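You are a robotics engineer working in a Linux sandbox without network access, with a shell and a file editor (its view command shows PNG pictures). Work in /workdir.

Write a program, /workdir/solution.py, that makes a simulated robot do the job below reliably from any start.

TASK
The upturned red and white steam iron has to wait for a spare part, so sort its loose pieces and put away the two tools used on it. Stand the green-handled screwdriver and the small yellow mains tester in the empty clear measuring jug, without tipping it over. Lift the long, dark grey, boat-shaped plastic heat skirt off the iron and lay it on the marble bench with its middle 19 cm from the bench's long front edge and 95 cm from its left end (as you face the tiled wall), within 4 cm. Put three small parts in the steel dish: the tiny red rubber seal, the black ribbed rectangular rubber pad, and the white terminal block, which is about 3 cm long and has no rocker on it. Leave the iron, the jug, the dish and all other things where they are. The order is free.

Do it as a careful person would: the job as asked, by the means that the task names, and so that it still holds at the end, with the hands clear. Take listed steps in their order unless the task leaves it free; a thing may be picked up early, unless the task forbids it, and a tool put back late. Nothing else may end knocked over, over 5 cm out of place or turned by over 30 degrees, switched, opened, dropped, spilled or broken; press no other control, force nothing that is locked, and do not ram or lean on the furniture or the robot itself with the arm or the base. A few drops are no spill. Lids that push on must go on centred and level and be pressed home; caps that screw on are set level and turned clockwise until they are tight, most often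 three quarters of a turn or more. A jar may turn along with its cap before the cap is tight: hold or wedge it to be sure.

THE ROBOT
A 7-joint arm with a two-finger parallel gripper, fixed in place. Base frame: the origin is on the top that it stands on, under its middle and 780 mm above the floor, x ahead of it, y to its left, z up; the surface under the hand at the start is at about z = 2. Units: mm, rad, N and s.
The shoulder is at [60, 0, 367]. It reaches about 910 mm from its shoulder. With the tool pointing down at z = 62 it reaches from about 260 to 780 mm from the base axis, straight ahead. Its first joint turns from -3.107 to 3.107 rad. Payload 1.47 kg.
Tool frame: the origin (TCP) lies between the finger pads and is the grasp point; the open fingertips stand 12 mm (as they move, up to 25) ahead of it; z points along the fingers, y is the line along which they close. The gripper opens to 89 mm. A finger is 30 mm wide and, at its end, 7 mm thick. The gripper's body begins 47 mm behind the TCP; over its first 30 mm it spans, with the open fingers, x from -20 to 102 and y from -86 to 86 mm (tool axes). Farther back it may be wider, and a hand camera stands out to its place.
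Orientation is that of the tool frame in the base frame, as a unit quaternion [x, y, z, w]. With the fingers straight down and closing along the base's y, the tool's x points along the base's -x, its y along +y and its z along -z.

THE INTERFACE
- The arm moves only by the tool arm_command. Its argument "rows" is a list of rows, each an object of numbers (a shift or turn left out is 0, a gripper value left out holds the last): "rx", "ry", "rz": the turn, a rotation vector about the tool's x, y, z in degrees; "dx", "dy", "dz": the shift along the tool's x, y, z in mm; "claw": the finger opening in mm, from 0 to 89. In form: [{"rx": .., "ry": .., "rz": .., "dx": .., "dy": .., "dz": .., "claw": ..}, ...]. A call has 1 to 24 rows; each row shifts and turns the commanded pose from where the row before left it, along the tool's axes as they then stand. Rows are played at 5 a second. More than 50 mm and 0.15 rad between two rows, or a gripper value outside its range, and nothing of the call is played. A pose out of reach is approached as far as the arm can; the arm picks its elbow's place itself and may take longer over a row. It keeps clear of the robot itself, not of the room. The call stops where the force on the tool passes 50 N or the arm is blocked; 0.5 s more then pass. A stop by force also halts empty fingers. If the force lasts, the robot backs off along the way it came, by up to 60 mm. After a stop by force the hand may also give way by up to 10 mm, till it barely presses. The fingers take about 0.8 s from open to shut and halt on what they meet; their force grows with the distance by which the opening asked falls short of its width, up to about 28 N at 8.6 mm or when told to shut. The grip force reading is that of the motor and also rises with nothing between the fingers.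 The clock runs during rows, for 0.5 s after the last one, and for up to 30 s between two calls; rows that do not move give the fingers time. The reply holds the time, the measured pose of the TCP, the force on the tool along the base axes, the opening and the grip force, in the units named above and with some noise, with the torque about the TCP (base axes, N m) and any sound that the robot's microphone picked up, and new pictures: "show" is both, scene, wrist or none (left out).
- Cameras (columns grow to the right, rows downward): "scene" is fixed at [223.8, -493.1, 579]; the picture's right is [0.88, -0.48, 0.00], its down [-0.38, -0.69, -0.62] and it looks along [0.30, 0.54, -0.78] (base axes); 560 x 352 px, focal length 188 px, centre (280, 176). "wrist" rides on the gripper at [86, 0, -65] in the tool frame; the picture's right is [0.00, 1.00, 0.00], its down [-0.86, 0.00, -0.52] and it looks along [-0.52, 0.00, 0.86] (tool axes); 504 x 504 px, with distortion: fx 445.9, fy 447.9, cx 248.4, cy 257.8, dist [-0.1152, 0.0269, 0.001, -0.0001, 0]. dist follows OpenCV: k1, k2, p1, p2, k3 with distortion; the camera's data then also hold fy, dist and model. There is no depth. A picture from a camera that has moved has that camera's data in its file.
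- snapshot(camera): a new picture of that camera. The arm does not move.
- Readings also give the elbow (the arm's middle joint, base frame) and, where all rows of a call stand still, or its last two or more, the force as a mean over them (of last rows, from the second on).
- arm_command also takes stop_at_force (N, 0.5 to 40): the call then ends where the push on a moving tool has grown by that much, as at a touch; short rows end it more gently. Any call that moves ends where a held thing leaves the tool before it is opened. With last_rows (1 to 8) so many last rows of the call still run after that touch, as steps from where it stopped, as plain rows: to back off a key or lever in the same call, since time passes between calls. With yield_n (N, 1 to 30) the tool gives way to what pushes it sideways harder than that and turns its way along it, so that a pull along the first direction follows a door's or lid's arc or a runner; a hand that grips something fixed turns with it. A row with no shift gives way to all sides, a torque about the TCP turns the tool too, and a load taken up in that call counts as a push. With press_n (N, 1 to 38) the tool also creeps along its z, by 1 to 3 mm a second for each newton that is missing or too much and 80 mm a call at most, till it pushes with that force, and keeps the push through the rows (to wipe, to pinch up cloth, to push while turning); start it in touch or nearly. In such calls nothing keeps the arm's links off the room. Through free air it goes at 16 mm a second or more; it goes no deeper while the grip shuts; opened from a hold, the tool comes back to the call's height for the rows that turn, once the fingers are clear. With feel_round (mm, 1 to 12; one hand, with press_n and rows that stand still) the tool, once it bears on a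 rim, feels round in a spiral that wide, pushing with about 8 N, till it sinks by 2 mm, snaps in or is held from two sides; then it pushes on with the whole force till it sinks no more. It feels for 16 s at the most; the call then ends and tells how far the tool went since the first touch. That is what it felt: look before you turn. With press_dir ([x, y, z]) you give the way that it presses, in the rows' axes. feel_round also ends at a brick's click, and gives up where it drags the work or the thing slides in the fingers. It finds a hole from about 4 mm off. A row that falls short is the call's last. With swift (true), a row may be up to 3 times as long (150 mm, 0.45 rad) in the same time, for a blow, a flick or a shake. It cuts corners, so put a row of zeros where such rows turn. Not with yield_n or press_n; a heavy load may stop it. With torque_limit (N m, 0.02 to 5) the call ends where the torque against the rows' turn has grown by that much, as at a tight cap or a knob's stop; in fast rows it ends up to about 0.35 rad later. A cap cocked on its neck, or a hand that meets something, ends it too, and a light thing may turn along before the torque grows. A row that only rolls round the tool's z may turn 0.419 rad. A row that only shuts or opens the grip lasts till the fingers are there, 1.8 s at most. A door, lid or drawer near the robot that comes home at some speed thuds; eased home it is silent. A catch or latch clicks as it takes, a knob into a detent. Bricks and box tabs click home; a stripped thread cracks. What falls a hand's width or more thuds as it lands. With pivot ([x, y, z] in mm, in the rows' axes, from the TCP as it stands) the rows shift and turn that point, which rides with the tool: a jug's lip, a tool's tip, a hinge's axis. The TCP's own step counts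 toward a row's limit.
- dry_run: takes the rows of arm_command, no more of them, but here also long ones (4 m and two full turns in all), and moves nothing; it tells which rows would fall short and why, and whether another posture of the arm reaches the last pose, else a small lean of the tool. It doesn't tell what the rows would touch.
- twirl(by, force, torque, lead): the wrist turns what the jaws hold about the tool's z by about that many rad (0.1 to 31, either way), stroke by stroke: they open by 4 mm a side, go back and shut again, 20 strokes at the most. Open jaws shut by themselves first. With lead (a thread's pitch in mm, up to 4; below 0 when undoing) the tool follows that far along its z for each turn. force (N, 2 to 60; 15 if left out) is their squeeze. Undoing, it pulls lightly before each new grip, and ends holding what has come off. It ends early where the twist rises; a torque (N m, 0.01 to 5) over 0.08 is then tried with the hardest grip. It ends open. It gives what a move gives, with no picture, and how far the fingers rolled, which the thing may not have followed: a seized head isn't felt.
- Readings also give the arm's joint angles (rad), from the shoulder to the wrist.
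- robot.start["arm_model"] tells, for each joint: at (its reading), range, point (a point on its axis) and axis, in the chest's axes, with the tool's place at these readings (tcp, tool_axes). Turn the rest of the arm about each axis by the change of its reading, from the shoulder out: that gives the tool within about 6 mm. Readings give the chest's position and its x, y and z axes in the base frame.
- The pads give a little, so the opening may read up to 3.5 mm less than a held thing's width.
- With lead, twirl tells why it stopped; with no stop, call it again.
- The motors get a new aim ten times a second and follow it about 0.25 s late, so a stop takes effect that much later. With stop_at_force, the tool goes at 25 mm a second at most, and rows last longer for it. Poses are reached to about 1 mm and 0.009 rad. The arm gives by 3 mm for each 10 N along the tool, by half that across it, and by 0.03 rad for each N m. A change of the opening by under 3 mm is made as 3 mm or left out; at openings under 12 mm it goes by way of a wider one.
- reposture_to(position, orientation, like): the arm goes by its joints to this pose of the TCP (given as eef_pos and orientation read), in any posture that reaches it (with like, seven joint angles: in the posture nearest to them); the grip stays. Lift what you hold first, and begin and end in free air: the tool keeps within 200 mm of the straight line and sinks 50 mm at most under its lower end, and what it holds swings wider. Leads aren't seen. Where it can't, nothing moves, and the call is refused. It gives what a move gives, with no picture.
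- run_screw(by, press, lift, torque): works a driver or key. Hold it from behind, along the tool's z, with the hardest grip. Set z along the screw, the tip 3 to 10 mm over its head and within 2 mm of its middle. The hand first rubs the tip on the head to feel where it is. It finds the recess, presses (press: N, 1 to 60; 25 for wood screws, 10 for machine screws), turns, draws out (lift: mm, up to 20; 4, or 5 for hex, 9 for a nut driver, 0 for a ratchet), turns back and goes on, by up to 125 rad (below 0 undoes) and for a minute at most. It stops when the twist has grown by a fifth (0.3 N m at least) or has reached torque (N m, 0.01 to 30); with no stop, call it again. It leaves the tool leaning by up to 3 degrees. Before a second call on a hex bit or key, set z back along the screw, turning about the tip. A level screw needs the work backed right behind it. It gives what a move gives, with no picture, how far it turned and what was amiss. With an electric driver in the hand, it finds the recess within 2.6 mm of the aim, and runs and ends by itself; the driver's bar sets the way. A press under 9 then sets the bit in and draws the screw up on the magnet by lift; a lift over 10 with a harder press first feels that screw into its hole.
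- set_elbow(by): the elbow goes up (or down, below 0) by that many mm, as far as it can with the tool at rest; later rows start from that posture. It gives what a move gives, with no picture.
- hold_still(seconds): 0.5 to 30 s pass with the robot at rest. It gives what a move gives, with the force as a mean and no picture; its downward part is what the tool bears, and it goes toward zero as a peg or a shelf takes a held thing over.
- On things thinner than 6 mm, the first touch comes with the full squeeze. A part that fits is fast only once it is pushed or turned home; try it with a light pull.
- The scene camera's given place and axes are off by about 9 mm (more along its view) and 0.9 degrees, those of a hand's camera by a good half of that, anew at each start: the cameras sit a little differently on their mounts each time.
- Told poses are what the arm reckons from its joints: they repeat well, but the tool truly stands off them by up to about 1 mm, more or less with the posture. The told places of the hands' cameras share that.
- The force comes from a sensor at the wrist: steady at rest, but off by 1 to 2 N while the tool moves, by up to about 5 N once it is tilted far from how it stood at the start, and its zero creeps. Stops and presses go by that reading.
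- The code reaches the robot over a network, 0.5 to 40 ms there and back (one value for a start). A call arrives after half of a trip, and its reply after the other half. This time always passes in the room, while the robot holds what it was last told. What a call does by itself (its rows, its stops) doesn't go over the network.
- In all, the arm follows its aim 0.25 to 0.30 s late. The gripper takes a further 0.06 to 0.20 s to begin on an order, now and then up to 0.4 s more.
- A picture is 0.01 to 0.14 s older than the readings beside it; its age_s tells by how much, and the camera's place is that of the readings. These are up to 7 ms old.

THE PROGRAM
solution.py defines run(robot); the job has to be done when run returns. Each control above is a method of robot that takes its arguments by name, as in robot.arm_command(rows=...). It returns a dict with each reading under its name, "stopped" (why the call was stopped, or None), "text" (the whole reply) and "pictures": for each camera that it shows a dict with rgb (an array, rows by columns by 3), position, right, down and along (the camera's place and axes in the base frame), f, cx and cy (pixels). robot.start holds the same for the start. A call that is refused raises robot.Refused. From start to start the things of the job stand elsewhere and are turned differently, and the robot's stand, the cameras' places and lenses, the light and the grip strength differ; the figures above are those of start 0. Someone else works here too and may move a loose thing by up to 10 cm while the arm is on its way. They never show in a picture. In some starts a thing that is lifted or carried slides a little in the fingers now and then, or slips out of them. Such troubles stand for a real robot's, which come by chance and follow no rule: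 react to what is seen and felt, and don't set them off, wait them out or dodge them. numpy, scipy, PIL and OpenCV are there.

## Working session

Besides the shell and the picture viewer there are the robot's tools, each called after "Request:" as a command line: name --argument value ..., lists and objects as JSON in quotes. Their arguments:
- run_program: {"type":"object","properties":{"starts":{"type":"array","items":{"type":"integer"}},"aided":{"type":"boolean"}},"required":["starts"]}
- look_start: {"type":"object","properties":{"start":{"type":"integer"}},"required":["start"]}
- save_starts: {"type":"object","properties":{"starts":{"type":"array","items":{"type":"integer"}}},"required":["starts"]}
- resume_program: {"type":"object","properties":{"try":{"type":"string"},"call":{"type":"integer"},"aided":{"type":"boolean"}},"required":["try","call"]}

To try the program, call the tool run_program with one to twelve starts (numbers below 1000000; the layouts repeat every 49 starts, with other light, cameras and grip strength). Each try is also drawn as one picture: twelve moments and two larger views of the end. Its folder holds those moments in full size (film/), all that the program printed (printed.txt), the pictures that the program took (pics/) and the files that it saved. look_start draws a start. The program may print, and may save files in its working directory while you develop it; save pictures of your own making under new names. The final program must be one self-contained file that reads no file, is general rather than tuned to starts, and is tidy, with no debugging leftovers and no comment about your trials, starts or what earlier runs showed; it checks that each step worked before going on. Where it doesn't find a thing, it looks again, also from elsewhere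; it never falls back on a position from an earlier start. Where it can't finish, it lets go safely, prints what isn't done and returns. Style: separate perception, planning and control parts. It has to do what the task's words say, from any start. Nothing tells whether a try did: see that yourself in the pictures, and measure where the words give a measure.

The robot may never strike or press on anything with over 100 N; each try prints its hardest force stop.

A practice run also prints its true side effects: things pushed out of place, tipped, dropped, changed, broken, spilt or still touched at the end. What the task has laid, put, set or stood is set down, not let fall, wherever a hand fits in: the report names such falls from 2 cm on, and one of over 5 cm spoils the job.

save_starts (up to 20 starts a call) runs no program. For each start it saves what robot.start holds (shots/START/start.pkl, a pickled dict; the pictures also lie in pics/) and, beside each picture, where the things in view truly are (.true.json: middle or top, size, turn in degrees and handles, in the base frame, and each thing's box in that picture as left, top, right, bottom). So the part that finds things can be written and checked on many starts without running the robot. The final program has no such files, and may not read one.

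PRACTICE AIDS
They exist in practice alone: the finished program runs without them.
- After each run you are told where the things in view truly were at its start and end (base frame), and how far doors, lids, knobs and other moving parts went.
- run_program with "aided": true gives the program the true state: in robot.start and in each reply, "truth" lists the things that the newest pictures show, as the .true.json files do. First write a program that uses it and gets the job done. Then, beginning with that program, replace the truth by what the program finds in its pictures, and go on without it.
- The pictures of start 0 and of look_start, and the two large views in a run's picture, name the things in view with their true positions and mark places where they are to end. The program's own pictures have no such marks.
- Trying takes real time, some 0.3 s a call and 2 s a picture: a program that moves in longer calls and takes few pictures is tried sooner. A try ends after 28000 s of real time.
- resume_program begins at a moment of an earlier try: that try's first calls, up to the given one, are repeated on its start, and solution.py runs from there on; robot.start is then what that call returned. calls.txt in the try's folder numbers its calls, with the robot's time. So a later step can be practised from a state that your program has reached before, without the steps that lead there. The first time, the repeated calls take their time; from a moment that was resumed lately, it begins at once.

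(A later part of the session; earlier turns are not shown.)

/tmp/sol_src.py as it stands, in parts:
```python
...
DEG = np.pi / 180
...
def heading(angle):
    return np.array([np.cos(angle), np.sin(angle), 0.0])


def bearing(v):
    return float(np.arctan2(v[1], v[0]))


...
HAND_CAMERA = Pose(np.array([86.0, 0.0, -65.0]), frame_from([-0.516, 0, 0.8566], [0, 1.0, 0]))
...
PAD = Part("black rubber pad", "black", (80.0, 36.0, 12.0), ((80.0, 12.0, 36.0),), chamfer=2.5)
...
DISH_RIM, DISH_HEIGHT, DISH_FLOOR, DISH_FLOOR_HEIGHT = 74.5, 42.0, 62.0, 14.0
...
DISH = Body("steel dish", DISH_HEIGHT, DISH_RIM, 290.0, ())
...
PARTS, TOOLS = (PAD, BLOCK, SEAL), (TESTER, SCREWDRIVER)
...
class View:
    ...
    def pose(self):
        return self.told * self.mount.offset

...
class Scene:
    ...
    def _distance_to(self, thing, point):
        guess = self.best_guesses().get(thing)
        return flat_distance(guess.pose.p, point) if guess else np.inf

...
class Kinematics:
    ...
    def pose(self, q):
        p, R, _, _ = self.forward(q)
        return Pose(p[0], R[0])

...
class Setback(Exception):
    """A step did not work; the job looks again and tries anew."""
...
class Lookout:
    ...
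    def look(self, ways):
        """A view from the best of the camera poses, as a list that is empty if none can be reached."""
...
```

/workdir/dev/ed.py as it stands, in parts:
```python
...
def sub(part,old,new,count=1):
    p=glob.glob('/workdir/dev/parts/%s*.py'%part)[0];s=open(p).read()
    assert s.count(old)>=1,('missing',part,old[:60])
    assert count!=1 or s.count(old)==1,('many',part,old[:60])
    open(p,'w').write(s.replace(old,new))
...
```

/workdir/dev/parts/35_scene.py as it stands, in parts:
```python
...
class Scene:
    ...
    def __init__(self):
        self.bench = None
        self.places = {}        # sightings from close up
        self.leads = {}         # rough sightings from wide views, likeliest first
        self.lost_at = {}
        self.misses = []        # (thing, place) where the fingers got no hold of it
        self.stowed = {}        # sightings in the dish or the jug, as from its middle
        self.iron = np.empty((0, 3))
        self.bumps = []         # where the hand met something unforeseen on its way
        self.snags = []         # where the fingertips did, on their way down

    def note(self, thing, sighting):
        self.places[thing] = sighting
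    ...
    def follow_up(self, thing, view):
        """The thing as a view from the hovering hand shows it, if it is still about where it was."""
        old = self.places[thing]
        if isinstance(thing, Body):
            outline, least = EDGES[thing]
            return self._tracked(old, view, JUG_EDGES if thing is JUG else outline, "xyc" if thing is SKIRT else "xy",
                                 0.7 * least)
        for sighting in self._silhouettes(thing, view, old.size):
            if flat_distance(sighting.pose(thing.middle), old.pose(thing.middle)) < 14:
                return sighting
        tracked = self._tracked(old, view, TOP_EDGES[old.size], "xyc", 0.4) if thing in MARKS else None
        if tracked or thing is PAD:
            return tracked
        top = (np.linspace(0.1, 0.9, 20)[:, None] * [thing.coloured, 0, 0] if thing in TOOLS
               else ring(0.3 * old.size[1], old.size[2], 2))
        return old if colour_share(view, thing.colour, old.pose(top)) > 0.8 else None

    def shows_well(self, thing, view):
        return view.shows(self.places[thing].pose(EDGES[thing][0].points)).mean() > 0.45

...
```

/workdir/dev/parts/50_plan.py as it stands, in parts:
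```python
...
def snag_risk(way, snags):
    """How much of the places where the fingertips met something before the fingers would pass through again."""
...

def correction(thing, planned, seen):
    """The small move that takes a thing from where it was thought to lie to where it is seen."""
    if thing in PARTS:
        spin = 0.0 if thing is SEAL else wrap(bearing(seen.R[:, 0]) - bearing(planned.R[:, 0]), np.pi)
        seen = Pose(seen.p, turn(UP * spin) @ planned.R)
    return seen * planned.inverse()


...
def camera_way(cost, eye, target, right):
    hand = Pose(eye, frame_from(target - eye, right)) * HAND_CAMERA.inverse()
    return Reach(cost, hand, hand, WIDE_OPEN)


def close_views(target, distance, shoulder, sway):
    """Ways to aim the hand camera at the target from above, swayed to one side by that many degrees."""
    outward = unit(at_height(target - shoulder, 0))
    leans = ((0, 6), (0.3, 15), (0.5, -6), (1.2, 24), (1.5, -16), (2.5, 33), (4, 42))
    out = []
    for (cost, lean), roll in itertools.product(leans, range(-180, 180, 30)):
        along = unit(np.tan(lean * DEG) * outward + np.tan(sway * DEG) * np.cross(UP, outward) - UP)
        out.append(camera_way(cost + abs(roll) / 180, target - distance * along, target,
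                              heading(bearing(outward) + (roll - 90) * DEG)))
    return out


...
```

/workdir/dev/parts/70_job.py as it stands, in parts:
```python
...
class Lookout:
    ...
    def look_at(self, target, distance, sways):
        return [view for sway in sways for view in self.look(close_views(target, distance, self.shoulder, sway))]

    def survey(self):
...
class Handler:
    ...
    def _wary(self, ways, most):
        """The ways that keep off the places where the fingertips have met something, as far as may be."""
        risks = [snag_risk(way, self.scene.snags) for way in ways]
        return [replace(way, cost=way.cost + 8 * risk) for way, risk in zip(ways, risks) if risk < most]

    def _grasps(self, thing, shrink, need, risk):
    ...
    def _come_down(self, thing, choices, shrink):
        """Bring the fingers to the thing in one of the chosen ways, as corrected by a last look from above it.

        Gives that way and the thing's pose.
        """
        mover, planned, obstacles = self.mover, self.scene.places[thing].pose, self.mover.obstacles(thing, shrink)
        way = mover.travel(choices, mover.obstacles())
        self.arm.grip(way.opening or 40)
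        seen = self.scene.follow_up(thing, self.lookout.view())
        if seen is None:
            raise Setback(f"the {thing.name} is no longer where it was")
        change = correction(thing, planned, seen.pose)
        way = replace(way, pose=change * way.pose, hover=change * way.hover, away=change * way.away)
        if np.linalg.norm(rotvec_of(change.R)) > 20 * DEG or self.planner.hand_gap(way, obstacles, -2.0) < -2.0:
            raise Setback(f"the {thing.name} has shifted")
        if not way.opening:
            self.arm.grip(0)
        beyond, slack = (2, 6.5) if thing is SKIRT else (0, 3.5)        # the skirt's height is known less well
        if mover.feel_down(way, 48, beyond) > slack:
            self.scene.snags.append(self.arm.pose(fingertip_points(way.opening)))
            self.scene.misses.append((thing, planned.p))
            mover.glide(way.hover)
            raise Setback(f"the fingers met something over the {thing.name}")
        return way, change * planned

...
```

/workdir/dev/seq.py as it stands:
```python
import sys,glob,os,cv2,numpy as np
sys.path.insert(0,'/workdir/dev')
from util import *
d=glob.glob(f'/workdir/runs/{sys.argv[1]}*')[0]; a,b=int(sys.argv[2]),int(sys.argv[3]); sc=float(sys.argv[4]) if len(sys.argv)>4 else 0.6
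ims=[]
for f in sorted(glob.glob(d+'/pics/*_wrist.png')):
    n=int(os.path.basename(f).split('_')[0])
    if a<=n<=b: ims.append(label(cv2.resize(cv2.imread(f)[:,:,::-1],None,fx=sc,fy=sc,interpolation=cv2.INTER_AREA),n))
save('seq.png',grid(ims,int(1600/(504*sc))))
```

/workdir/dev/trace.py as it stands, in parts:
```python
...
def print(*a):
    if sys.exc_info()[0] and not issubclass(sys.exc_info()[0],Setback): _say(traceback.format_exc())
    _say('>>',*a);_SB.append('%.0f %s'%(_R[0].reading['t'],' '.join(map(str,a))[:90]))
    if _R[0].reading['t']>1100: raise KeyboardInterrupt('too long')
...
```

```bash
cd /workdir; cat dev/parts/30_things.py; cat dev/build.sh dev/trace.py dev/ed.py
```

```text
# ======================================================================================
# Perception: things known by their colour and silhouette
# ======================================================================================

@dataclass
class Sighting:
    """Where a thing seems to lie; a misfit below 1 is a fair match."""
    pose: Pose
    misfit: float
    size: tuple = None


def colour_strength(view, colour):
    """An image that is high where the colour is, and the levels at which to cut it."""
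    red, green, blue = np.moveaxis(view.smooth, 2, 0)
    if colour == "red":
        return (red - np.maximum(green, blue)) / (red + 25), (0.16, 0.25, 0.34)
    if colour == "yellow":
        return (np.minimum(red, 1.2 * green) - blue) / (np.maximum(red, green) + 25), (0.26, 0.38, 0.5)
    if colour == "green":
        return (green - np.maximum(red, 0.9 * blue)) / (green + 25), (0.1, 0.17, 0.26)
    if colour == "white":
        return np.minimum(np.minimum(red, green), 1.5 * blue), (58, 75, 100, 130, 165, 200)
    return -view.light, (-135, -110, -85, -62)


def warmth_over_mat(view):
    """How much warmer in hue each pixel is than the bluest of the view's dark parts."""
    red, _, blue = np.moveaxis(cv2.GaussianBlur(view.smooth, (0, 0), 1.0), 2, 0)
    hue, dark = (red + 4) / (blue + 4), (view.light < 74) & view.clear
    return hue - (np.percentile(hue[dark], 30) if dark.any() else 0.0)


def warmth_over_surroundings(view):
    """How much warmer in hue each pixel is than what lies round it."""
    red, _, blue = np.moveaxis(view.smooth, 2, 0)
    hue = (red + 4) / (blue + 4)
    return hue - cv2.medianBlur(np.clip(170 * hue, 0, 255).astype(np.uint8), 81) / 170


def blobs(view, colour, least=10):
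    """The patches of a colour, as (pixels of the outline, area, whether the whole patch is in view)."""
    strength, levels = colour_strength(view, colour)
    masks = [((strength > level) & view.clear).astype(np.uint8) for level in levels]
    if colour in ("yellow", "green"):
        masks = [cv2.morphologyEx(mask, cv2.MORPH_CLOSE, np.ones((5, 5), np.uint8)) for mask in masks]
    if colour == "black":       # from the navy mat only its hue tells it apart
        warmth, brush = warmth_over_mat(view), cv2.getStructuringElement(cv2.MORPH_ELLIPSE, (7, 7))
        masks += [cv2.morphologyEx(mask * (warmth > level), cv2.MORPH_OPEN, brush)
                  for mask in masks[1:] for level in (0.11, 0.15, 0.19)]
    if colour == "white":       # and so it is with white on marble or steel
        warmth, brush = warmth_over_surroundings(view), np.ones((3, 3), np.uint8)
        masks += [cv2.morphologyEx(masks[1] * (warmth > level), cv2.MORPH_OPEN, brush) for level in (0.035, 0.06, 0.1)]
    for mask in masks:
        contours, tree = cv2.findContours(mask, cv2.RETR_CCOMP, cv2.CHAIN_APPROX_NONE)
        for contour, (_, _, _, parent) in zip(contours, tree[0] if contours else []):
            area = cv2.contourArea(contour)
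            if parent < 0 and area >= least:
                yield contour[:, 0].astype(float), area, bool(view.contains(contour[:, 0]).all())


COMPASS = np.array([heading(a)[:2] for a in np.arange(0, 360, 10) * DEG])


def fit_silhouette(view, outline, corners, ground):
    """Lay a convex shape on the ground so that it casts the outline; gives a Sighting."""
    middle = (corners.max(0) + corners.min(0)) / 2
    level, eye = ground + middle[2], view.pose.p
    seen = view.on_plane(outline, level)
    centre = (seen.max(0) + seen.min(0)) / 2
    reach = ((seen - centre)[:, :2] @ COMPASS.T).max(0)

    def fit(yaws):
        turned = Rotation.from_rotvec(yaws[:, None] * UP).as_matrix() @ (corners - middle).T
        points = turned.transpose(0, 2, 1) + centre
        cast = eye + (points - eye) * (eye[2] - level) / (eye[2] - points[..., 2:])
        miss = reach - ((cast - centre)[..., :2] @ COMPASS.T).max(1)
        shift, swell = 2 * miss @ COMPASS / len(COMPASS), miss.mean(1)
        rest = (miss - shift @ COMPASS.T).std(1)
        best = rest.argmin()
        return yaws[best], shift[best], swell[best], rest[best]

    yaw = fit(np.arange(0, 360, 5) * DEG)[0]
    yaw, shift, swell, rest = fit(yaw + np.arange(-4, 4.1, 0.5) * DEG)
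    grain, span = view.grain(centre), np.ptp(corners[:, 0])
    misfit = np.hypot(rest / (0.5 + 0.35 * grain + 0.012 * span), swell / (1.2 + 1.3 * grain + 0.02 * span))
    pose = upright([*(centre[:2] + shift), ground], yaw)
    return Sighting(pose.shifted(-pose.R @ at_height(middle, 0)), float(misfit))


def sight_by_silhouette(view, colour, shapes, ground):
    """All patches of the colour that one of the shapes (corner points by size) explains."""
    found = []
    span = max(np.ptp(corners[:, 0]) for corners in shapes.values())
    for outline, area, whole in blobs(view, colour):
        if not whole:
            continue
        hull = cv2.convexHull(outline.astype(np.float32))[:, 0]
        seen = view.on_plane(hull, ground)
        across = spatial.distance.pdist(seen).max()
        if not 0.6 * span < across < 1.5 * span + 12 or area < 0.55 * cv2.contourArea(hull):
            continue
        if view.grain(seen[0]) < 2.2:
            found += [replace(fit_silhouette(view, hull, shape, ground), size=size) for size, shape in shapes.items()]
    return found


def best_per_place(sightings, apart):
    out = []
    for sighting in sorted(sightings, key=lambda s: s.misfit):
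        if all(flat_distance(sighting.pose.p, other.pose.p) > apart for other in out):
            out.append(sighting)
    return out


def sight_parts(view, part, ground, size=None):
    """Where the view may show a small part lying at the ground's height, best first; `size` says on which side."""
    sizes = (size,) if size else (part.size,) + part.toppled
    found = sight_by_silhouette(view, part.colour, {size: part.corners(size) for size in sizes}, ground)
    found = [replace(s, misfit=s.misfit + 0.25 * (s.size != sizes[0])) for s in found]
    return best_per_place([s for s in found if s.misfit < 1], part.size[1])


def shaft_contrast(view, tool, pose):
    """How well a thin shaft stands out where the pose puts it."""
    along = np.linspace(tool.coloured + 6, tool.length - 6, 20)
    lines = np.array([[(x, y, 0) for x in along] for y in np.arange(-13, 13.1, 1.0)])
    points = pose(lines)
    shown = view.shows(points).all(0)
    if shown.sum() < 3:
        return 0.0
    profile = np.sqrt(view.sample(view.light, points))[:, shown]
    sides = (profile[:4].mean(0) + profile[-4:].mean(0)) / 2
    return float(np.median(np.abs(profile[7:-7] - sides).max(0) - np.abs(profile[:4].mean(0) - sides)))


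def sight_tools(view, tool, ground):
    """Where the view may show a tool lying on the ground, best first."""
    found = []
    for sighting in sight_by_silhouette(view, tool.colour, {None: tool.corners()}, ground):
        pose = sighting.pose.shifted(tool.radius * UP)
        if tool.length > 2 * tool.coloured:
            pose = max(pose, pose * upright((tool.coloured, 0, 0), np.pi), key=lambda p: shaft_contrast(view, tool, p))
        found.append(replace(sighting, pose=pose))
    return best_per_place([s for s in found if s.misfit < 1], tool.length)


# ======================================================================================
# Perception: things known by their edges
# ======================================================================================

def edge_field(light, blur):
    """Edge strength and direction as doubled-angle vectors, so that either polarity counts alike."""
    root = cv2.GaussianBlur(np.sqrt(light + 8), (0, 0), blur)
    gy, gx = np.gradient(root)
    usual = 1.6 * cv2.GaussianBlur(gx * gx + gy * gy, (0, 0), 3 * blur + 1) + (0.07 / blur) ** 2
    field_ = np.dstack([gx * gx - gy * gy, 2 * gx * gy]) / usual[..., None]
    return cv2.GaussianBlur(field_, (0, 0), 0.5 + 0.6 * blur)


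def doubled_normals(tangents):
    x, y = np.moveaxis(unit(tangents[..., :2] + 1e-9), -1, 0)
    return np.stack([y * y - x * x, -2 * x * y], -1)


class Outline:
    """The edges of a thing in its own frame, as short pieces that are matched to the pictures' edges."""

    def __init__(self, curves, yaws=(0,), spacing=5.0):
        points, tangents = [], []
        for curve in curves:
            run = np.r_[0, np.cumsum(np.linalg.norm(np.diff(curve, axis=0), axis=1))]
            marks = np.linspace(0, run[-1], max(3, int(run[-1] / spacing)) + 1)
            line = np.column_stack([np.interp(marks, run, column) for column in np.transpose(curve)])
            points.append((line[1:] + line[:-1]) / 2)
            tangents.append(unit(np.diff(line, axis=0)))
        self.points, self.tangents = np.vstack(points), np.vstack(tangents)
        self.yaws = np.array(yaws) * DEG
        self.radius = float(np.linalg.norm(self.points[:, :2], axis=1).max())
        levels = np.round(self.points[:, 2] / 40)
        self.layers = [np.flatnonzero(levels == level) for level in np.unique(levels)]

    def search(self, views, chart, ground, most=4):
        """The best few poses on the chart for the thing standing at the ground's height, with their scores."""
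        half = int(self.radius / chart.step) + 2
        fields = [self._from_above(views, chart, ground + self.points[layer, 2].mean()) for layer in self.layers]
        best, best_yaw = np.full(chart.shape, -1.0), np.zeros(chart.shape)
        for yaw in self.yaws:
            own = chart.frame.R.T @ turn(UP * yaw)
            cells = np.round((self.points @ own.T)[:, :2] / chart.step).astype(int) + half
            normals = doubled_normals(self.tangents @ own.T) / len(cells)
            score = np.zeros(chart.shape, np.float32)
            for (layer, edges), axis in itertools.product(zip(self.layers, fields), (0, 1)):
                kernel = np.zeros((2 * half + 1,) * 2, np.float32)
                np.add.at(kernel, (cells[layer, 1], cells[layer, 0]), normals[layer, axis])
                score += cv2.filter2D(edges[axis], -1, kernel, borderType=cv2.BORDER_CONSTANT)
            best_yaw[score > best] = yaw
            best = np.maximum(best, score)
        rows, cols = np.nonzero(best == ndimage.maximum_filter(best, half // 2 + 1))
        peaks = sorted(zip(rows, cols), key=lambda cell: -best[cell])[:most]
        return [(float(best[cell]), upright(chart.ground[cell] + ground * UP, best_yaw[cell])) for cell in peaks]

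    @staticmethod
    def _from_above(views, chart, z):
        total, count = np.zeros((2,) + chart.shape, np.float32), np.zeros(chart.shape, np.float32)
        for view in views:
            pixels = view.project(chart.at(z))
            shown = ndimage.binary_erosion(view.contains(pixels), iterations=2, border_value=1)
            if shown.any():
                blur = 0.4 * chart.step / view.grain(chart.at(z)[shown].mean(0))
                above = read_at(cv2.GaussianBlur(view.light, (0, 0), blur), pixels)
                total += np.moveaxis(edge_field(above, 0.9), 2, 0) * shown
                count += shown
        return total / np.maximum(count, 1)

    def score(self, pose, views, blur=1.0, need=0.75):
        """The mean edge strength along the outline; what is out of view counts as none below the needed share."""
        points, ahead = pose(self.points), pose(self.points + self.tangents)
        total = shown = 0.0
        for view in views:
            if blur not in view.edge_fields:
                view.edge_fields[blur] = edge_field(view.light, blur)
            pixels = view.project(points)
            inside = view.contains(pixels)
            strength = (read_at(view.edge_fields[blur], pixels) * doubled_normals(view.project(ahead) - pixels)).sum(1)
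            total, shown = total + strength[inside].sum(), shown + inside.sum()
        return float(total / max(shown, need * len(points)))

    def refine(self, pose, views, free="xy", need=0.75):
        """The nearby pose that fits best, and its score. Free are shifts "xyz", tilts "ab" and the turn "c"."""
        steps = np.array([1.0, 1.0, 2.0] + [1.5 / self.radius] * 3) * [axis in free for axis in "xyzabc"]
        index = np.flatnonzero(steps)

        def moved(x):
            change = np.zeros(6)
            change[index] = x * steps[index]
            return Pose(pose.p + change[:3], turn(change[3:]) @ pose.R)

        x, scale = np.zeros(len(index)), np.mean([view.grain(pose.p) for view in views])
        for blur in (3.0, 1.0):
            simplex = x + np.vstack([np.zeros(len(x)), 1.2 * blur * scale * np.eye(len(x))])
            x = optimize.minimize(lambda x: -self.score(moved(x), views, blur, need), x, method="Nelder-Mead",
                                  options={"initial_simplex": simplex, "xatol": 0.15, "fatol": 2e-3}).x
        return self.score(moved(x), views, 1.0, need), moved(x)


def arc(x, y, z, radius, first=0, last=360):
    return np.array([radius * heading(a) + (x, y, z) for a in np.linspace(first, last, 48) * DEG])


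def top_edges(part, size):
    """The outline of the top of the pad or the block as it lies on that side, with its grooves or screws."""
    length, width, height = size
    corners = [(a * length / 2, b * width / 2, height) for a, b in ((1, 1), (-1, 1), (-1, -1), (1, -1), (1, 1))]
    if part is PAD:
        grooves = [[(x, 1 - width / 2, height), (x, width / 2 - 1, height)] for x in (-24, -8, 8, 24)]
        return Outline([corners] + grooves, range(0, 180, 5), 2.5)
    return Outline([corners] + [arc(x, 0, height, 2.1) for x in (-6, 6) if size == part.size], range(0, 180, 8), 1.2)


DISH_EDGES = Outline([arc(0, 0, DISH_HEIGHT, DISH_RIM), arc(0, 0, DISH_FLOOR_HEIGHT, DISH_FLOOR)])
JUG_BODY_EDGES = Outline([arc(0, 0, JUG_HEIGHT, JUG_RIM), arc(0, 0, 3, JUG_FLOOR)])
JUG_EDGES = Outline([arc(0, 0, JUG_HEIGHT, JUG_RIM, -135, 135), arc(0, 0, 3, JUG_FLOOR),
                     [JUG_RIM * heading(135 * DEG) + JUG_HEIGHT * UP, (-JUG_SPOUT + 3, 9, JUG_HEIGHT),
                      (-JUG_SPOUT, 0, JUG_HEIGHT), (-JUG_SPOUT + 3, -9, JUG_HEIGHT),
                      JUG_RIM * heading(-135 * DEG) + JUG_HEIGHT * UP]]
                    + [[(JUG_RIM + 2, y, 134), (JUG_HANDLE - 8, y, 132)] for y in (-10, 10)])
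SKIRT_EDGES = Outline([np.vstack([SKIRT_OUTLINE, SKIRT_OUTLINE[:1]])] + [arc(*r) for r in SKIRT_RINGS],
                      range(0, 360, 4))
TOP_EDGES = {size: top_edges(part, size) for part in (PAD, BLOCK) for size in (part.size,) + part.toppled}


#!/bin/bash
cd /workdir/dev
if [ "$1" = final ]; then cat parts/*.py > ../solution.py; else cat parts/*.py trace.py $1 > ../solution.py; fi
python3 -m pyflakes ../solution.py 2>/dev/null || python3 -c "import ast;ast.parse(open('/workdir/solution.py').read())"
wc -l ../solution.py


# ---------------------------------------------------------------- development trace
import pickle, time, traceback, sys
_LOG=[];_CTX=[];_T={};_R=[None]
_NAMES={SEAL:'red steam seal',BLOCK:'terminal block',PAD:'black ribbed rubber pad',DISH:'steel parts dish',SKIRT:'iron heat skirt',JUG:'measuring jug',TESTER:'yellow mains tester',SCREWDRIVER:'green screwdriver'}
def _f(v): return '('+' '.join('%.0f'%x for x in v)+')'
import builtins
_OUT=open('trace.txt','w')
def _say(*a): builtins.print('%5.0f'%_R[0].reading['t'],*a,file=_OUT,flush=True)
_SB=[]
def print(*a):
    if sys.exc_info()[0] and not issubclass(sys.exc_info()[0],Setback): _say(traceback.format_exc())
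    _say('>>',*a);_SB.append('%.0f %s'%(_R[0].reading['t'],' '.join(map(str,a))[:90]))
    if _R[0].reading['t']>1100: raise KeyboardInterrupt('too long')
def _picture(self,camera='wrist'):
    r=self.robot.snapshot(camera=camera);p=r['pictures'][camera]
    for t in r.get('truth') or []: _T[t['name']]=t
    q=dict(p);q['rgb']=cv2.imencode('.jpg',p['rgb'],[cv2.IMWRITE_JPEG_QUALITY,98,cv2.IMWRITE_JPEG_SAMPLING_FACTOR,cv2.IMWRITE_JPEG_SAMPLING_FACTOR_444])[1]
    _LOG.append(dict(pic=q,opening=self.opening,truth={t['name']:t for t in r.get('truth') or []},ctx=list(_CTX),t=self.reading['t'],q=self.q,hand=(self.pose.p,self.pose.R),mount=_J[0].lookout.mount.error.copy(),held=_J[0].mover.hold and _J[0].mover.hold.thing.name))
    return p
Arm.picture=_picture
def _err(thing,s):
    if s is None: return 'None'
    c=s.pose([thing.length/2,0,0]) if thing in TOOLS else s.pose([14,0,0]) if thing is JUG else s.pose.p
    t=_T.get(_NAMES[thing]);e=''
    if t: e=' ERR %s'%_f(c[:2]-t['centre'][:2])
    return '%s %.0f° m%.2f%s%s'%(_f(c),bearing(s.pose.R[:,0])/DEG,s.misfit,'' if s.size in (None,getattr(thing,'size',None)) else ' '+str(s.size),e)
def _wrap(cls,name,show=None,ctx=False):
    f=getattr(cls,name)
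    def g(self,*a,**k):
        if ctx: _CTX.append((name,)+tuple(x.name for x in a[:1] if hasattr(x,'name')))
        t=time.process_time()
        try: r=f(self,*a,**k)
        finally:
            if ctx: _CTX.pop()
        if show:
            m=show(self,r,*a,**k)
            if m: _say(m,'[%.0fs]'%(time.process_time()-t) if time.process_time()-t>4 else '')
        return r
    setattr(cls,name,g)
def _way(w): return 'p%s z%s x%s c%.1f q%s'%(_f(w.pose.p),_f(w.pose.R[:,2]*100),_f(w.pose.R[:,0]*100),w.cost,_f(w.q/DEG))
_wrap(Scene,'sight',lambda s,r,th,v,near:'sight %s #%d x%d: %s'%(th.colour if hasattr(th,'colour') else th.name,len(_LOG)-1,len(v),_err(th,r)))
_wrap(Scene,'follow_up',lambda s,r,th,v:'  follow #%d: %s'%(len(_LOG)-1,_err(th,r)))
_wrap(Scene,'gather_leads',lambda s,r,th,v:'leads %s: %s'%(th.name,' | '.join(_err(th,l) for l in s.leads[th])))
_wrap(Scene,'part_in_dish',lambda s,r,th,v:'  in dish #%d %s: %s'%(len(_LOG)-1,th.colour,r and '%s m%.2f'%(_f(s.stowed[th].pose.p),s.stowed[th].misfit)))
_wrap(Scene,'tool_in_jug',lambda s,r,th,v:'  in jug #%d %s: %s %s'%(len(_LOG)-1,th.colour,r and 'tilt %.0f'%(np.arccos(-s.stowed[th].pose.R[2,0])/DEG),{k:_T[_NAMES[th]][k] for k in('centre','tilt')} if _NAMES[th] in _T else ''))
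_wrap(Scene,'skirt_error',lambda s,r:'  skirt error %.0f'%r)
_wrap(Mover,'feel_down',lambda s,r,w,*a:'  down %s short %.1f'%(_way(w) if w.q is not None else '',r))
_wrap(Handler,'_grasps',lambda s,r,th,*a:'  grasps %d %s'%(len(r),a))
_wrap(Handler,'_slide_out',lambda s,r,th:'  slid %s'%r)
_wrap(Handler,'pick_up',lambda s,r,th:'  holds w %.1f'%s.arm.opening,True)
_wrap(Handler,'set_down',None,True)
_wrap(Lookout,'survey',lambda s,r:'survey done, mat %s edge %s %.1f mount %s'%(_f(s.scene.bench.mat_corner),_f(s.scene.bench.edge.p),bearing(s.scene.bench.edge.R[:,0])/DEG,s.mount.error.round(1)),True)
_wrap(Lookout,'measure_left_end',lambda s,r:'corner %s goal %s'%(_f(s.scene.bench.corner.p),_f(s.scene.bench.corner([950,190,0]))),True)
_wrap(Lookout,'inspect',None,True);_wrap(Lookout,'put_away',None,True)
_wrap(Lookout,'look',lambda s,r,w:None if r else '  !! no view')
_play=Arm._play
def _pl(self,poses,**k):
    import sys
    if sys._getframe(1).f_code.co_name=='swing': _say('  !! refused; glide from',_f(self.q/DEG),'to',_f(poses[-1].p))
    return _play(self,poses,**k)
Arm._play=_pl
_wrap(Mover,'_follow',lambda s,r,route:None if r else '  !! off posture %s want %s'%(_f(s.arm.q/DEG),_f(route[-1]/DEG)))
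_note=Arm._note
def _nt(self,r):
    st=_note(self,r)
    if st and 'as was asked' not in st: _say('  !! stop',st[:90],_f(self.pose.p),'f',self.reading['force'])
    return st
Arm._note=_nt
_J=[None]
def run(robot):
    j=_J[0]=Job(robot);_R[0]=j.mover.arm
    for t in robot.start.get('truth') or []: _T[t['name']]=t
    try: j.run()
    except BaseException: _say(traceback.format_exc());_SB.append(traceback.format_exc()[-300:])
    builtins.print(' | '.join(_SB[:6]+['...%d'%len(_SB)]+_SB[-2:] if len(_SB)>8 else _SB),'cpu %.0f'%time.process_time())
    _say('cpu %.0f'%time.process_time(),'mount',j.lookout.mount.error.round(1))
    pickle.dump(dict(log=_LOG,start={k:v for k,v in robot.start.items() if k!='pictures'}),open('log.pkl','wb'))
import glob
def sub(part,old,new,count=1):
    p=glob.glob('/workdir/dev/parts/%s*.py'%part)[0];s=open(p).read()
    assert s.count(old)>=1,('missing',part,old[:60])
    assert count!=1 or s.count(old)==1,('many',part,old[:60])
    open(p,'w').write(s.replace(old,new))
def between(part,start,end,new):
    p=glob.glob('/workdir/dev/parts/%s*.py'%part)[0];s=open(p).read()
    i=s.index(start);j=s.index(end,i) if end else len(s)
    open(p,'w').write(s[:i]+new+s[j:])
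```

```bash
cd /workdir; cat runs/040_start1006/printed.txt; ls runs/040_start1006/pics/*wrist.png | xargs -n1 basename | cut -c1-3 | tr '\n' ' '; python3 dev/seq.py 040_start1006 165 240 0.6; cat dev/parts/60_control.py
```

```text
the fingers met something over the green screwdriver
the fingers met something over the green screwdriver
All is put away.
000 004 007 010 012 016 021 025 028 031 034 036 039 043 054 065 067 072 083 097 099 104 114 125 128 133 143 146 159 162 166 172 182 191 202 208 220 224 241 243 246 248 256 258 262 283 286 288 291 293 # ======================================================================================
# Control
# ======================================================================================

class Setback(Exception):
    """A step did not work; the job looks again and tries anew."""


class NoWay(Setback):
    """The arm has no clear way to where it should go."""


class Arm:
    """Moves the arm and the fingers, and keeps the newest readings."""

    def __init__(self, robot):
        self.robot = robot
        self.reading = robot.start

    @property
    def pose(self):
        axes = Rotation.from_quat(self.reading["orientation"]).as_matrix()
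        return Pose(np.array(self.reading["eef_pos"], float), axes)

    @property
    def q(self):
        return np.array(self.reading["joint angles"], float)

    @property
    def opening(self):
        return float(self.reading["grip_width"])

    def _note(self, reply):
        self.reading = reply
        return reply["stopped"]

    def _play(self, poses, **options):
        """Take the hand through the poses, one to a row; gives why it ended early, or None."""
        rows = []
        for last, pose in zip([self.pose] + poses, poses):
            step = last.inverse() * pose
            values = np.r_[step.p, rotvec_of(step.R) / DEG].tolist()
            rows.append(dict(zip(("dx", "dy", "dz", "rx", "ry", "rz"), values)))
        for first in range(0, len(rows), 24):
            stop = self._note(self.robot.arm_command(rows=rows[first:first + 24], **options))
            if stop:
                return stop
        return None

    @staticmethod
    def _line(start, goal, speed):
        count = int(max(np.linalg.norm(goal.p - start.p) / (speed / 5), start.angle_to(goal) / 0.1)) + 1
        return [start.toward(goal, (i + 1) / count) for i in range(count)]

    def glide(self, goal, speed=150.0, guard=None):
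        """Move the hand in a straight line; gives why it ended early, or None."""
        return self._play(self._line(self.pose, goal, speed), **({"stop_at_force": guard} if guard else {}))

    def rub(self, goal, force):
        """Move the hand slowly over a level surface that it keeps pressing down on."""
        return self._play(self._line(self.pose, goal, 15.0), press_n=force, press_dir=(-UP @ self.pose.R).tolist())

    def swing(self, kinematics, q):
        """Go by the joints to the posture; where the robot won't, lead the hand along the same way."""
        pose = kinematics.pose(q)
        try:
            return self._note(self.robot.reposture_to(
                position=pose.p.tolist(), orientation=Rotation.from_matrix(pose.R).as_quat().tolist(), like=q.tolist()))
        except self.robot.Refused:
            marks = [self.pose] + [kinematics.pose(between) for between in np.linspace(self.q, q, 5)[1:]]
            return self._play([step for a, b in zip(marks, marks[1:]) for step in self._line(a, b, 180.0)])

    def grip(self, opening):
        self._note(self.robot.arm_command(rows=[{"claw": float(np.clip(opening, 0, WIDE_OPEN))}]))

    def wait(self, seconds):
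        self._note(self.robot.hold_still(seconds=seconds))

    def picture(self):
        return self.robot.snapshot(camera="wrist")["pictures"]["wrist"]
```

View /workdir/view/seq.png

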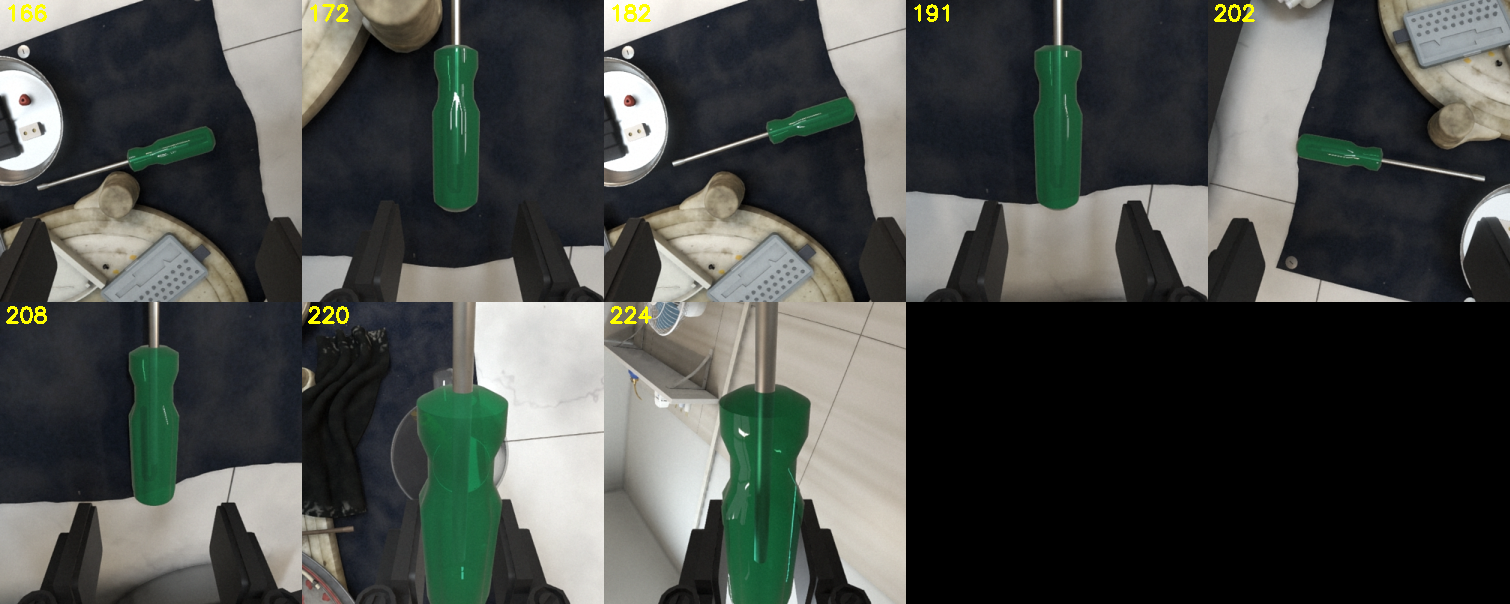

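```bash
cd /workdir/dev; cp -r parts parts_v1; cat > /tmp/p1.py <<'EOF'
import sys; sys.path.insert(0,'/workdir/dev')
from ed import *
sub('35','''        self.snags = []         # where the fingertips did, on their way down
''','''        self.snags = []         # where the fingertips did, on their way down
        self.blind_spots = []   # where the hovering camera failed to show the thing under it
''')
sub('35','''        if tracked or thing is PAD:
            return tracked
''','''        if thing in PARTS and not tracked and self._is_behind_dish(old.pose(thing.middle), view.pose.p):
            return old
        if tracked or thing is PAD:
            return tracked
''')
sub('35','''    def shows_well(self, thing, view):''','''    def _is_behind_dish(self, spot, eye):
        """Whether the dish's wall stands between the eye and a low spot."""
        at_rim = spot + (eye - spot) * (DISH_HEIGHT - spot[2]) / (eye - spot)[2]
        return self._distance_to(DISH, at_rim) < DISH_RIM + 5

    def shows_well(self, thing, view):''')
sub('50','''def close_views(target, distance, shoulder, sway):
    """Ways to aim the hand camera at the target from above, swayed to one side by that many degrees."""
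''','''def close_views(target, distance, shoulder, sway, squint=0):
    """Ways to look at the target from above, swayed to one side by that many degrees.

    With a squint, also in degrees, the target lies beside the picture's middle, clear of what the hand holds.
    """
''')
sub('50','''        out.append(camera_way(cost + abs(roll) / 180, target - distance * along, target,
                              heading(bearing(outward) + (roll - 90) * DEG)))
''','''        right = heading(bearing(outward) + (roll - 90) * DEG)
        aim = target + distance * np.tan(squint * DEG) * right
        out.append(camera_way(cost + abs(roll) / 180, target - distance * along, aim, right))
''')
sub('70','''        return [view for sway in sways for view in self.look(close_views(target, distance, self.shoulder, sway))]
''','''        squint = 19 if self.mover.hold else 0
        return [view for sway in sways
                for view in self.look(close_views(target, distance + 2 * squint, self.shoulder, sway, squint))]
''')
sub('70','''        """The ways that keep off the places where the fingertips have met something, as far as may be."""
        risks = [snag_risk(way, self.scene.snags) for way in ways]
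        return [replace(way, cost=way.cost + 8 * risk) for way, risk in zip(ways, risks) if risk < most]
''','''        """The ways that keep off where the fingertips have met something or the view was bad, as far as may be."""
        risks = [snag_risk(way, self.scene.snags) for way in ways]
        return [replace(way, cost=way.cost + 8 * risk + 2 * blind_risk(way, self.scene.blind_spots))
                for way, risk in zip(ways, risks) if risk < most]
''')
sub('70','''        if seen is None:
            raise Setback(f"the {thing.name} is no longer where it was")
        change''','''        if seen is None:
            self.scene.blind_spots.append(self.arm.pose(HAND_CAMERA.p))
            raise Setback(f"the {thing.name} is not seen where it was")
        change''')
sub('50','''def correction(thing, planned, seen):''','''def blind_risk(way, blind_spots):
    """How often the camera has failed to show a thing from about where it would hover."""
    return sum(np.linalg.norm(way.hover(HAND_CAMERA.p) - spot) < 70 for spot in blind_spots)


def correction(thing, planned, seen):''')
EOF
python3 /tmp/p1.py; ./build.sh; cat chk.py; cd ..; cat runs/040_start1009/printed.txt; ls runs/040_start1009/pics/*wrist.png | xargs -n1 basename | cut -c1-3 | tr '\n' ' '; python3 dev/seq.py 040_start1009 100 135 0.6
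```

```text
2398 ../solution.py
import pickle,sys,glob,numpy as np,re
for d in sorted(glob.glob('/workdir/runs/%s_*'%sys.argv[1])):
    try: L=pickle.load(open(d+'/log.pkl','rb'))['log']
    except Exception as e: print(d,e);continue
    T={}
    for e in L: T.update(e['truth'])
    if not T: continue
    c=lambda n:np.array(T[n]['centre'])
    D=c('steel parts dish');J=c('measuring jug')
    o=['%s r%.0f z%.0f'%(k,np.hypot(*(c(n)-D)[:2]),c(n)[2]) for k,n in (('pad','black ribbed rubber pad'),('blk','terminal block'),('seal','red steam seal'))]
    o+=['%s z%.0f t%d'%(k,c(n)[2],180-T[n]['tilt']) for k,n in (('test','yellow mains tester'),('drv','green screwdriver'))]
    t=open(d+'/trace.txt').read()
    print(d[14:],*o,'| slid %d off %d ref %d noview %d stop %d'%(t.count('slid True'),t.count('off posture'),t.count('!! refused'),t.count('no view'),t.count('!! stop')),'EXC'*('Traceback' in t),sep='  ')
the fingers did not close on the red rubber seal, but to 0 mm
All is put away.
000 004 007 010 012 016 021 025 028 031 034 036 039 044 054 066 068 076 084 098 101 111 124 129 139 152 154 159 170 173 186 188 192 199 210 215 227 229 232 234 241 243 248 266 269 271 274 277 
```

View /workdir/view/seq.png

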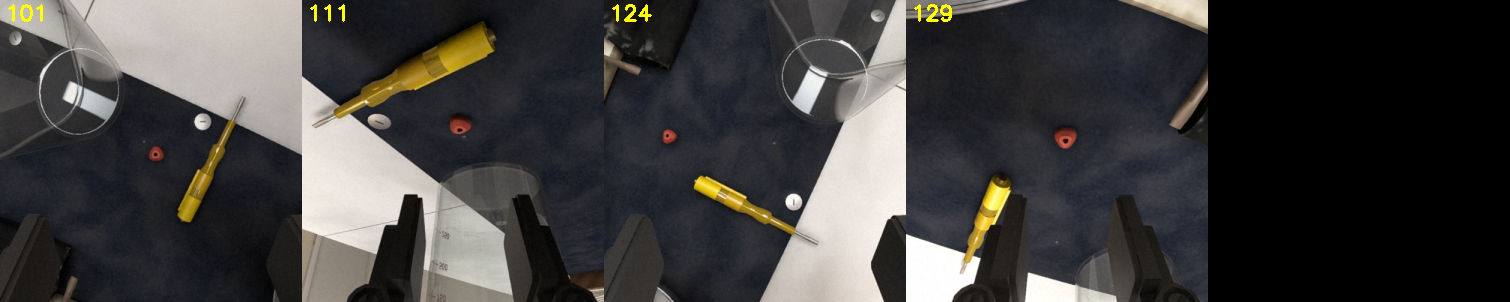

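```bash
cd /workdir/dev; cat > /tmp/p2.py <<'EOF'
import sys; sys.path.insert(0,'/workdir/dev')
from ed import *
sub('70','''        squint = 19 if self.mover.hold else 0
        return [view for sway in sways
                for view in self.look(close_views(target, distance + 2 * squint, self.shoulder, sway, squint))]
''','''        distance, squint = (distance + 40, 19) if self.mover.hold else (distance, 0)
        return [view for sway in sways
                for view in self.look(close_views(target, distance, self.shoulder, sway, squint))]
''')
EOF
python3 /tmp/p2.py; ./build.sh; python3 -c "
for s in (1001,1002,996,1010,1016): print(s,s%49)"
```

```text
2398 ../solution.py
1001 21
1002 22
996 16
1010 30
1016 36
```

Request:
run_program --starts '[1001,1002,996,1010]' --aided true

```text
start 1001: the program ran to its end; ended at 314 s after 230 calls; force stops 0; side effects: none; picture: runs/041_start1001/film.png
truly, at the start (base frame, mm): green screwdriver middle [443.0, 70.0, 17.0], turned 90.0 degrees; measuring jug middle [893.0, -75.0, 75.0], turned 0.0 degrees; yellow mains tester middle [725.0, -71.0, 9.0], turned 0.0 degrees; iron heat skirt middle [584.0, 332.0, 161.0], turned 147.0 degrees; bench front strip top [700.0, -243.0, 0.0], turned 0.0 degrees; red steam seal middle [591.0, 76.0, 6.0], turned 127.0 degrees; steel parts dish middle [560.0, -20.0, 23.0], turned 0.0 degrees; black ribbed rubber pad middle [842.0, -222.0, 6.0], turned -43.0 degrees; terminal block middle [792.0, 34.0, 8.0], turned 44.0 degrees; size one cross driver bit middle [400.0, 223.0, 33.0], turned 27.0 degrees; bit case lid middle [450.0, 229.0, 39.0], turned to -0.0 degrees (shut 0.0, open 165.0); size one slotted driver bit middle [391.0, 230.0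, 33.0], turned 27.0 degrees; size two slotted driver bit middle [401.0, 235.0, 33.0], turned 27.0 degrees; small screw middle [504.0, 194.0, 29.0], turned -150.0 degrees; screwdriver bit case middle [442.0, 226.0, 30.0], turned 27.0 degrees; size four slotted driver bit middle [421.0, 246.0, 33.0], turned 27.0 degrees
truly, at the end (base frame, mm): green screwdriver middle [862.0, -74.0, 105.0], turned -127.0 degrees; measuring jug middle [893.0, -75.0, 75.0], turned 0.0 degrees; yellow mains tester middle [906.0, -93.0, 70.0], turned -119.0 degrees; iron heat skirt middle [598.0, -188.0, 13.0], turned 174.0 degrees; bench front strip top [700.0, -243.0, 0.0], turned 0.0 degrees; steel parts dish middle [560.0, -20.0, 23.0], turned 0.0 degrees; black ribbed rubber pad middle [583.0, -21.0, 22.0], turned -90.0 degrees; terminal block middle [535.0, -3.0, 22.0], turned -180.0 degrees; skirt's live contact middle [689.0, -177.0, 5.0], slid to -0.0 (shut 0.0, open 2.0); black rag middle [975.0, 126.0, 19.0], its own corners [[810.0, 112.0, 5.0], [1125.0, 36.0, 5.0], [1124.0, 156.0, 5.0], [832.0, 229.0, 29.0]], 56% lying open; iron soleplate middle [685.0, 163.0, 35.0], turned -123.0 degrees; small screw middle [877.0, 226.0, 29.0], turned -50.0 degrees
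truly, parts that move: bit case lid turns from 0 (shut) to 165 (open) degrees: -0 at the start, -0 to -0 on the way, -0 at the end; skirt's neutral contact slides from 0 (shut) to 2 (open) mm: -0 at the start, -0 to -0 on the way, -0 at the end; skirt's live contact slides from 0 (shut) to 2 (open) mm: -0 at the start, -0 to -0 on the way, -0 at the end; round modem antenna turns from 85 (shut) to 95 (open) degrees: 85.1 at the start, 85.1 to 85.1 on the way, 85.1 at the end; large fibre router back antenna turns from 18 (shut) to 95 (open) degrees: 17.7 at the start, 17.7 to 17.7 on the way, 17.7 at the end; steel terminal screw turns from 0 (shut) to 1080 (open) degrees: 0 at the start, 0 to 0 on the way, 0 at the end; pliers handle turns from 0 (shut) to 32 (open) degrees: 0 at the start, 0 to 0 on the way, 0 at the end; fan motor shaft turns from 0 (shut) to 360 (open) degrees: -0 at the start, -0 to -0 on the way, -0 at the end
51 the fingers met something over the black rubber pad | 314 All is put away. cpu 39

start 1002: the program ran to its end; ended at 363 s after 255 calls; force stops 0; side effects: none; picture: runs/041_start1002/film.png
truly, at the start (base frame, mm): green screwdriver middle [363.0, 90.0, 17.0], turned 45.0 degrees; measuring jug middle [579.0, -331.0, 75.0], turned -45.0 degrees; yellow mains tester middle [463.0, -209.0, 9.0], turned -45.0 degrees; iron heat skirt middle [648.0, 175.0, 161.0], turned 102.0 degrees; bench front strip top [323.0, -313.0, 0.0], turned -45.0 degrees; red steam seal middle [545.0, -82.0, 6.0], turned 175.0 degrees; steel parts dish middle [349.0, -70.0, 23.0], turned -136.0 degrees; black ribbed rubber pad middle [467.0, -462.0, 6.0], turned 137.0 degrees; terminal block middle [553.0, -184.0,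 8.0], turned 9.0 degrees; skirt's neutral contact middle [647.0, 83.0, 153.0], slid to -0.0 (shut 0.0, open 2.0); bit case lid middle [480.0, 197.0, 39.0], turned to -0.0 degrees (shut 0.0, open 165.0); screwdriver bit case middle [472.0, 201.0, 30.0], turned -18.0 degrees; small screw middle [494.0, 135.0, 29.0], turned 165.0 degrees; skirt's live contact middle [686.0, 92.0, 153.0], slid to -0.0 (shut 0.0, open 2.0); black cord clamp middle [542.0, 165.0, 29.0], turned -4.0 degrees; iron heel cover middle [555.0, 70.0, 34.0], turned -67.0 degrees
truly, at the end (base frame, mm): green screwdriver middle [568.0, -334.0, 105.0], turned 178.0 degrees; measuring jug middle [579.0, -331.0, 75.0], turned -45.0 degrees; yellow mains tester middle [600.0, -305.0, 71.0], turned -60.0 degrees; iron heat skirt middle [279.0, -209.0, 13.0], turned 129.0 degrees; bench front strip top [323.0, -313.0, 0.0], turned -45.0 degrees; steel parts dish middle [349.0, -70.0, 23.0], turned -136.0 degrees; black ribbed rubber pad middle [369.0, -58.0, 22.0], turned -60.0 degrees; terminal block middle [346.0, -96.0, 22.0], turned -150.0 degrees; black rag middle [778.0, -246.0, 19.0], its own corners [[652.0, -140.0, 5.0], [821.0, -416.0, 5.0], [905.0, -331.0, 5.0], [750.0, -72.0, 29.0]], 56% lying open; iron soleplate middle [599.0, -15.0, 35.0], turned -168.0 degrees; small screw middle [780.0, -106.0, 29.0], turned -95.0 degrees
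truly, parts that move: skirt's neutral contact slides from 0 (shut) to 2 (open) mm: -0 at the start, -0 to -0 on the way, -0 at the end; bit case lid turns from 0 (shut) to 165 (open) degrees: -0 at the start, -0 to -0 on the way, -0 at the end; skirt's live contact slides from 0 (shut) to 2 (open) mm: -0 at the start, -0 to -0 on the way, -0 at the end; large fibre router back antenna turns from 18 (shut) to 95 (open) degrees: 17.7 at the start, 17.7 to 17.7 on the way, 17.7 at the end; round modem antenna turns from 85 (shut) to 95 (open) degrees: 85.1 at the start, 85.1 to 85.1 on the way, 85.1 at the end; steel terminal screw turns from 0 (shut) to 1080 (open) degrees: 0 at the start, 0 to 0 on the way, 0 at the end; top right small parts cabinet drawer slides from 0 (shut) to 125 (open) mm: 0 at the start, 0 to 0 on the way, 0 at the end; large fibre router power button slides from 0 (shut) to 2 (open) mm: -0 at the start, -0 to -0 on the way, -0 at the end
143 the fingers did not close on the red rubber seal, but to 0 mm | 363 All is put away. cpu 49

start 996: the program ran to its end; ended at 339 s after 236 calls; force stops 0; side effects: none; picture: runs/041_start996/film.png
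truly, at the start (base frame, mm): green screwdriver middle [193.0, 320.0, 17.0], turned 90.0 degrees; measuring jug middle [643.0, 175.0, 75.0], turned 0.0 degrees; yellow mains tester middle [475.0, 179.0, 9.0], turned 0.0 degrees; iron heat skirt middle [334.0, 582.0, 161.0], turned 147.0 degrees; bench front strip top [450.0, 7.0, 0.0], turned 0.0 degrees; red steam seal middle [479.0, 291.0, 6.0], turned -52.0 degrees; steel parts dish middle [298.0, 199.0, 23.0], turned -83.0 degrees; black ribbed rubber pad middle [454.0, 49.0, 6.0], turned -113.0 degrees; terminal block middle [439.0, 293.0, 8.0], turned 67.0 degrees
truly, at the end (base frame, mm): green screwdriver middle [641.0, 170.0, 105.0], turned -123.0 degrees; measuring jug middle [643.0, 175.0, 75.0], turned 0.0 degrees; yellow mains tester middle [628.0, 207.0, 70.0], turned 0.0 degrees; iron heat skirt middle [347.0, 56.0, 13.0], turned 180.0 degrees; bench front strip top [450.0, 7.0, 0.0], turned 0.0 degrees; steel parts dish middle [298.0, 199.0, 23.0], turned -83.0 degrees; black ribbed rubber pad middle [318.0, 200.0, 22.0], turned -90.0 degrees; skirt's live contact middle [437.0, 75.0, 5.0], slid to -0.0 (shut 0.0, open 2.0); black rag middle [725.0, 376.0, 19.0], its own corners [[560.0, 362.0, 5.0], [875.0, 286.0, 5.0], [874.0, 406.0, 5.0], [582.0, 479.0, 29.0]], 56% lying open; iron soleplate middle [435.0, 413.0, 35.0], turned -123.0 degrees
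truly, parts that move: skirt's neutral contact slides from 0 (shut) to 2 (open) mm: -0 at the start, -0 to -0 on the way, -0 at the end; skirt's live contact slides from 0 (shut) to 2 (open) mm: -0 at the start, -0 to -0 on the way, -0 at the end; bit case lid turns from 0 (shut) to 165 (open) degrees: -0 at the start, -0 to -0 on the way, -0 at the end; large fibre router back antenna turns from 18 (shut) to 95 (open) degrees: 17.7 at the start, 17.7 to 17.7 on the way, 17.7 at the end; steel terminal screw turns from 0 (shut) to 1080 (open) degrees: 0 at the start, 0 to 0 on the way, 0 at the end; brass terminal screw turns from 0 (shut) to 1080 (open) degrees: 360 at the start, 360 to 360 on the way, 360 at the end; pliers handle turns from 0 (shut) to 32 (open) degrees: 0 at the start, 0 to 0 on the way, 0 at the end; fan motor shaft turns from 0 (shut) to 360 (open) degrees: -0 at the start, -0 to -0 on the way, -0 at the end
339 All is put away. cpu 43

start 1010: the program ran to its end; ended at 331 s after 233 calls; force stops 0; side effects: none; picture: runs/041_start1010/film.png
truly, at the start (base frame, mm): green screwdriver middle [193.0, 320.0, 17.0], turned 90.0 degrees; measuring jug middle [643.0, 175.0, 75.0], turned 0.0 degrees; yellow mains tester middle [475.0, 179.0, 9.0], turned 0.0 degrees; iron heat skirt middle [334.0, 582.0, 161.0], turned 147.0 degrees; bench front strip top [450.0, 7.0, 0.0], turned 0.0 degrees; steel parts dish middle [256.0, 209.0, 23.0], turned 179.0 degrees; black ribbed rubber pad middle [578.0, -14.0, 6.0], turned 139.0 degrees; terminal block middle [402.0, 257.0, 8.0], turned -21.0 degrees
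truly, at the end (base frame, mm): green screwdriver middle [629.0, 188.0, 105.0], turned -3.0 degrees; measuring jug middle [643.0, 175.0, 75.0], turned 0.0 degrees; yellow mains tester middle [657.0, 159.0, 70.0], turned -120.0 degrees; iron heat skirt middle [351.0, 62.0, 13.0], turned -180.0 degrees; bench front strip top [450.0, 7.0, 0.0], turned 0.0 degrees; steel parts dish middle [256.0, 209.0, 23.0], turned 180.0 degrees; black ribbed rubber pad middle [279.0, 209.0, 22.0], turned 90.0 degrees; terminal block middle [233.0, 227.0, 22.0], turned 0.0 degrees; skirt's live contact middle [441.0, 82.0, 5.0], slid to -0.0 (shut 0.0, open 2.0); skirt's neutral contact middle [441.0, 42.0, 5.0], slid to -0.0 (shut 0.0, open 2.0); black rag middle [725.0, 376.0, 19.0], its own corners [[560.0, 362.0, 5.0], [875.0, 286.0, 5.0], [874.0, 406.0, 5.0], [582.0, 479.0, 29.0]], 56% lying open; iron soleplate middle [435.0, 413.0, 35.0], turned -123.0 degrees
truly, parts that move: skirt's neutral contact slides from 0 (shut) to 2 (open) mm: -0 at the start, -0 to -0 on the way, -0 at the end; skirt's live contact slides from 0 (shut) to 2 (open) mm: -0 at the start, -0 to -0 on the way, -0 at the end; bit case lid turns from 0 (shut) to 165 (open) degrees: -0 at the start, -0 to -0 on the way, -0 at the end; large fibre router back antenna turns from 18 (shut) to 95 (open) degrees: 17.7 at the start, 17.7 to 17.7 on the way, 17.7 at the end; steel terminal screw turns from 0 (shut) to 1080 (open) degrees: 0 at the start, 0 to 0 on the way, 0 at the end; brass terminal screw turns from 0 (shut) to 1080 (open) degrees: 360 at the start, 360 to 360 on the way, 360 at the end; large fibre router front antenna turns from 4 (shut) to 95 (open) degrees: 4.4 at the start, 4.4 to 4.4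 on the way, 4.4 at the end; pliers handle turns from 0 (shut) to 32 (open) degrees: 0 at the start, 0 to 0 on the way, 0 at the end
331 All is put away. cpu 43
```

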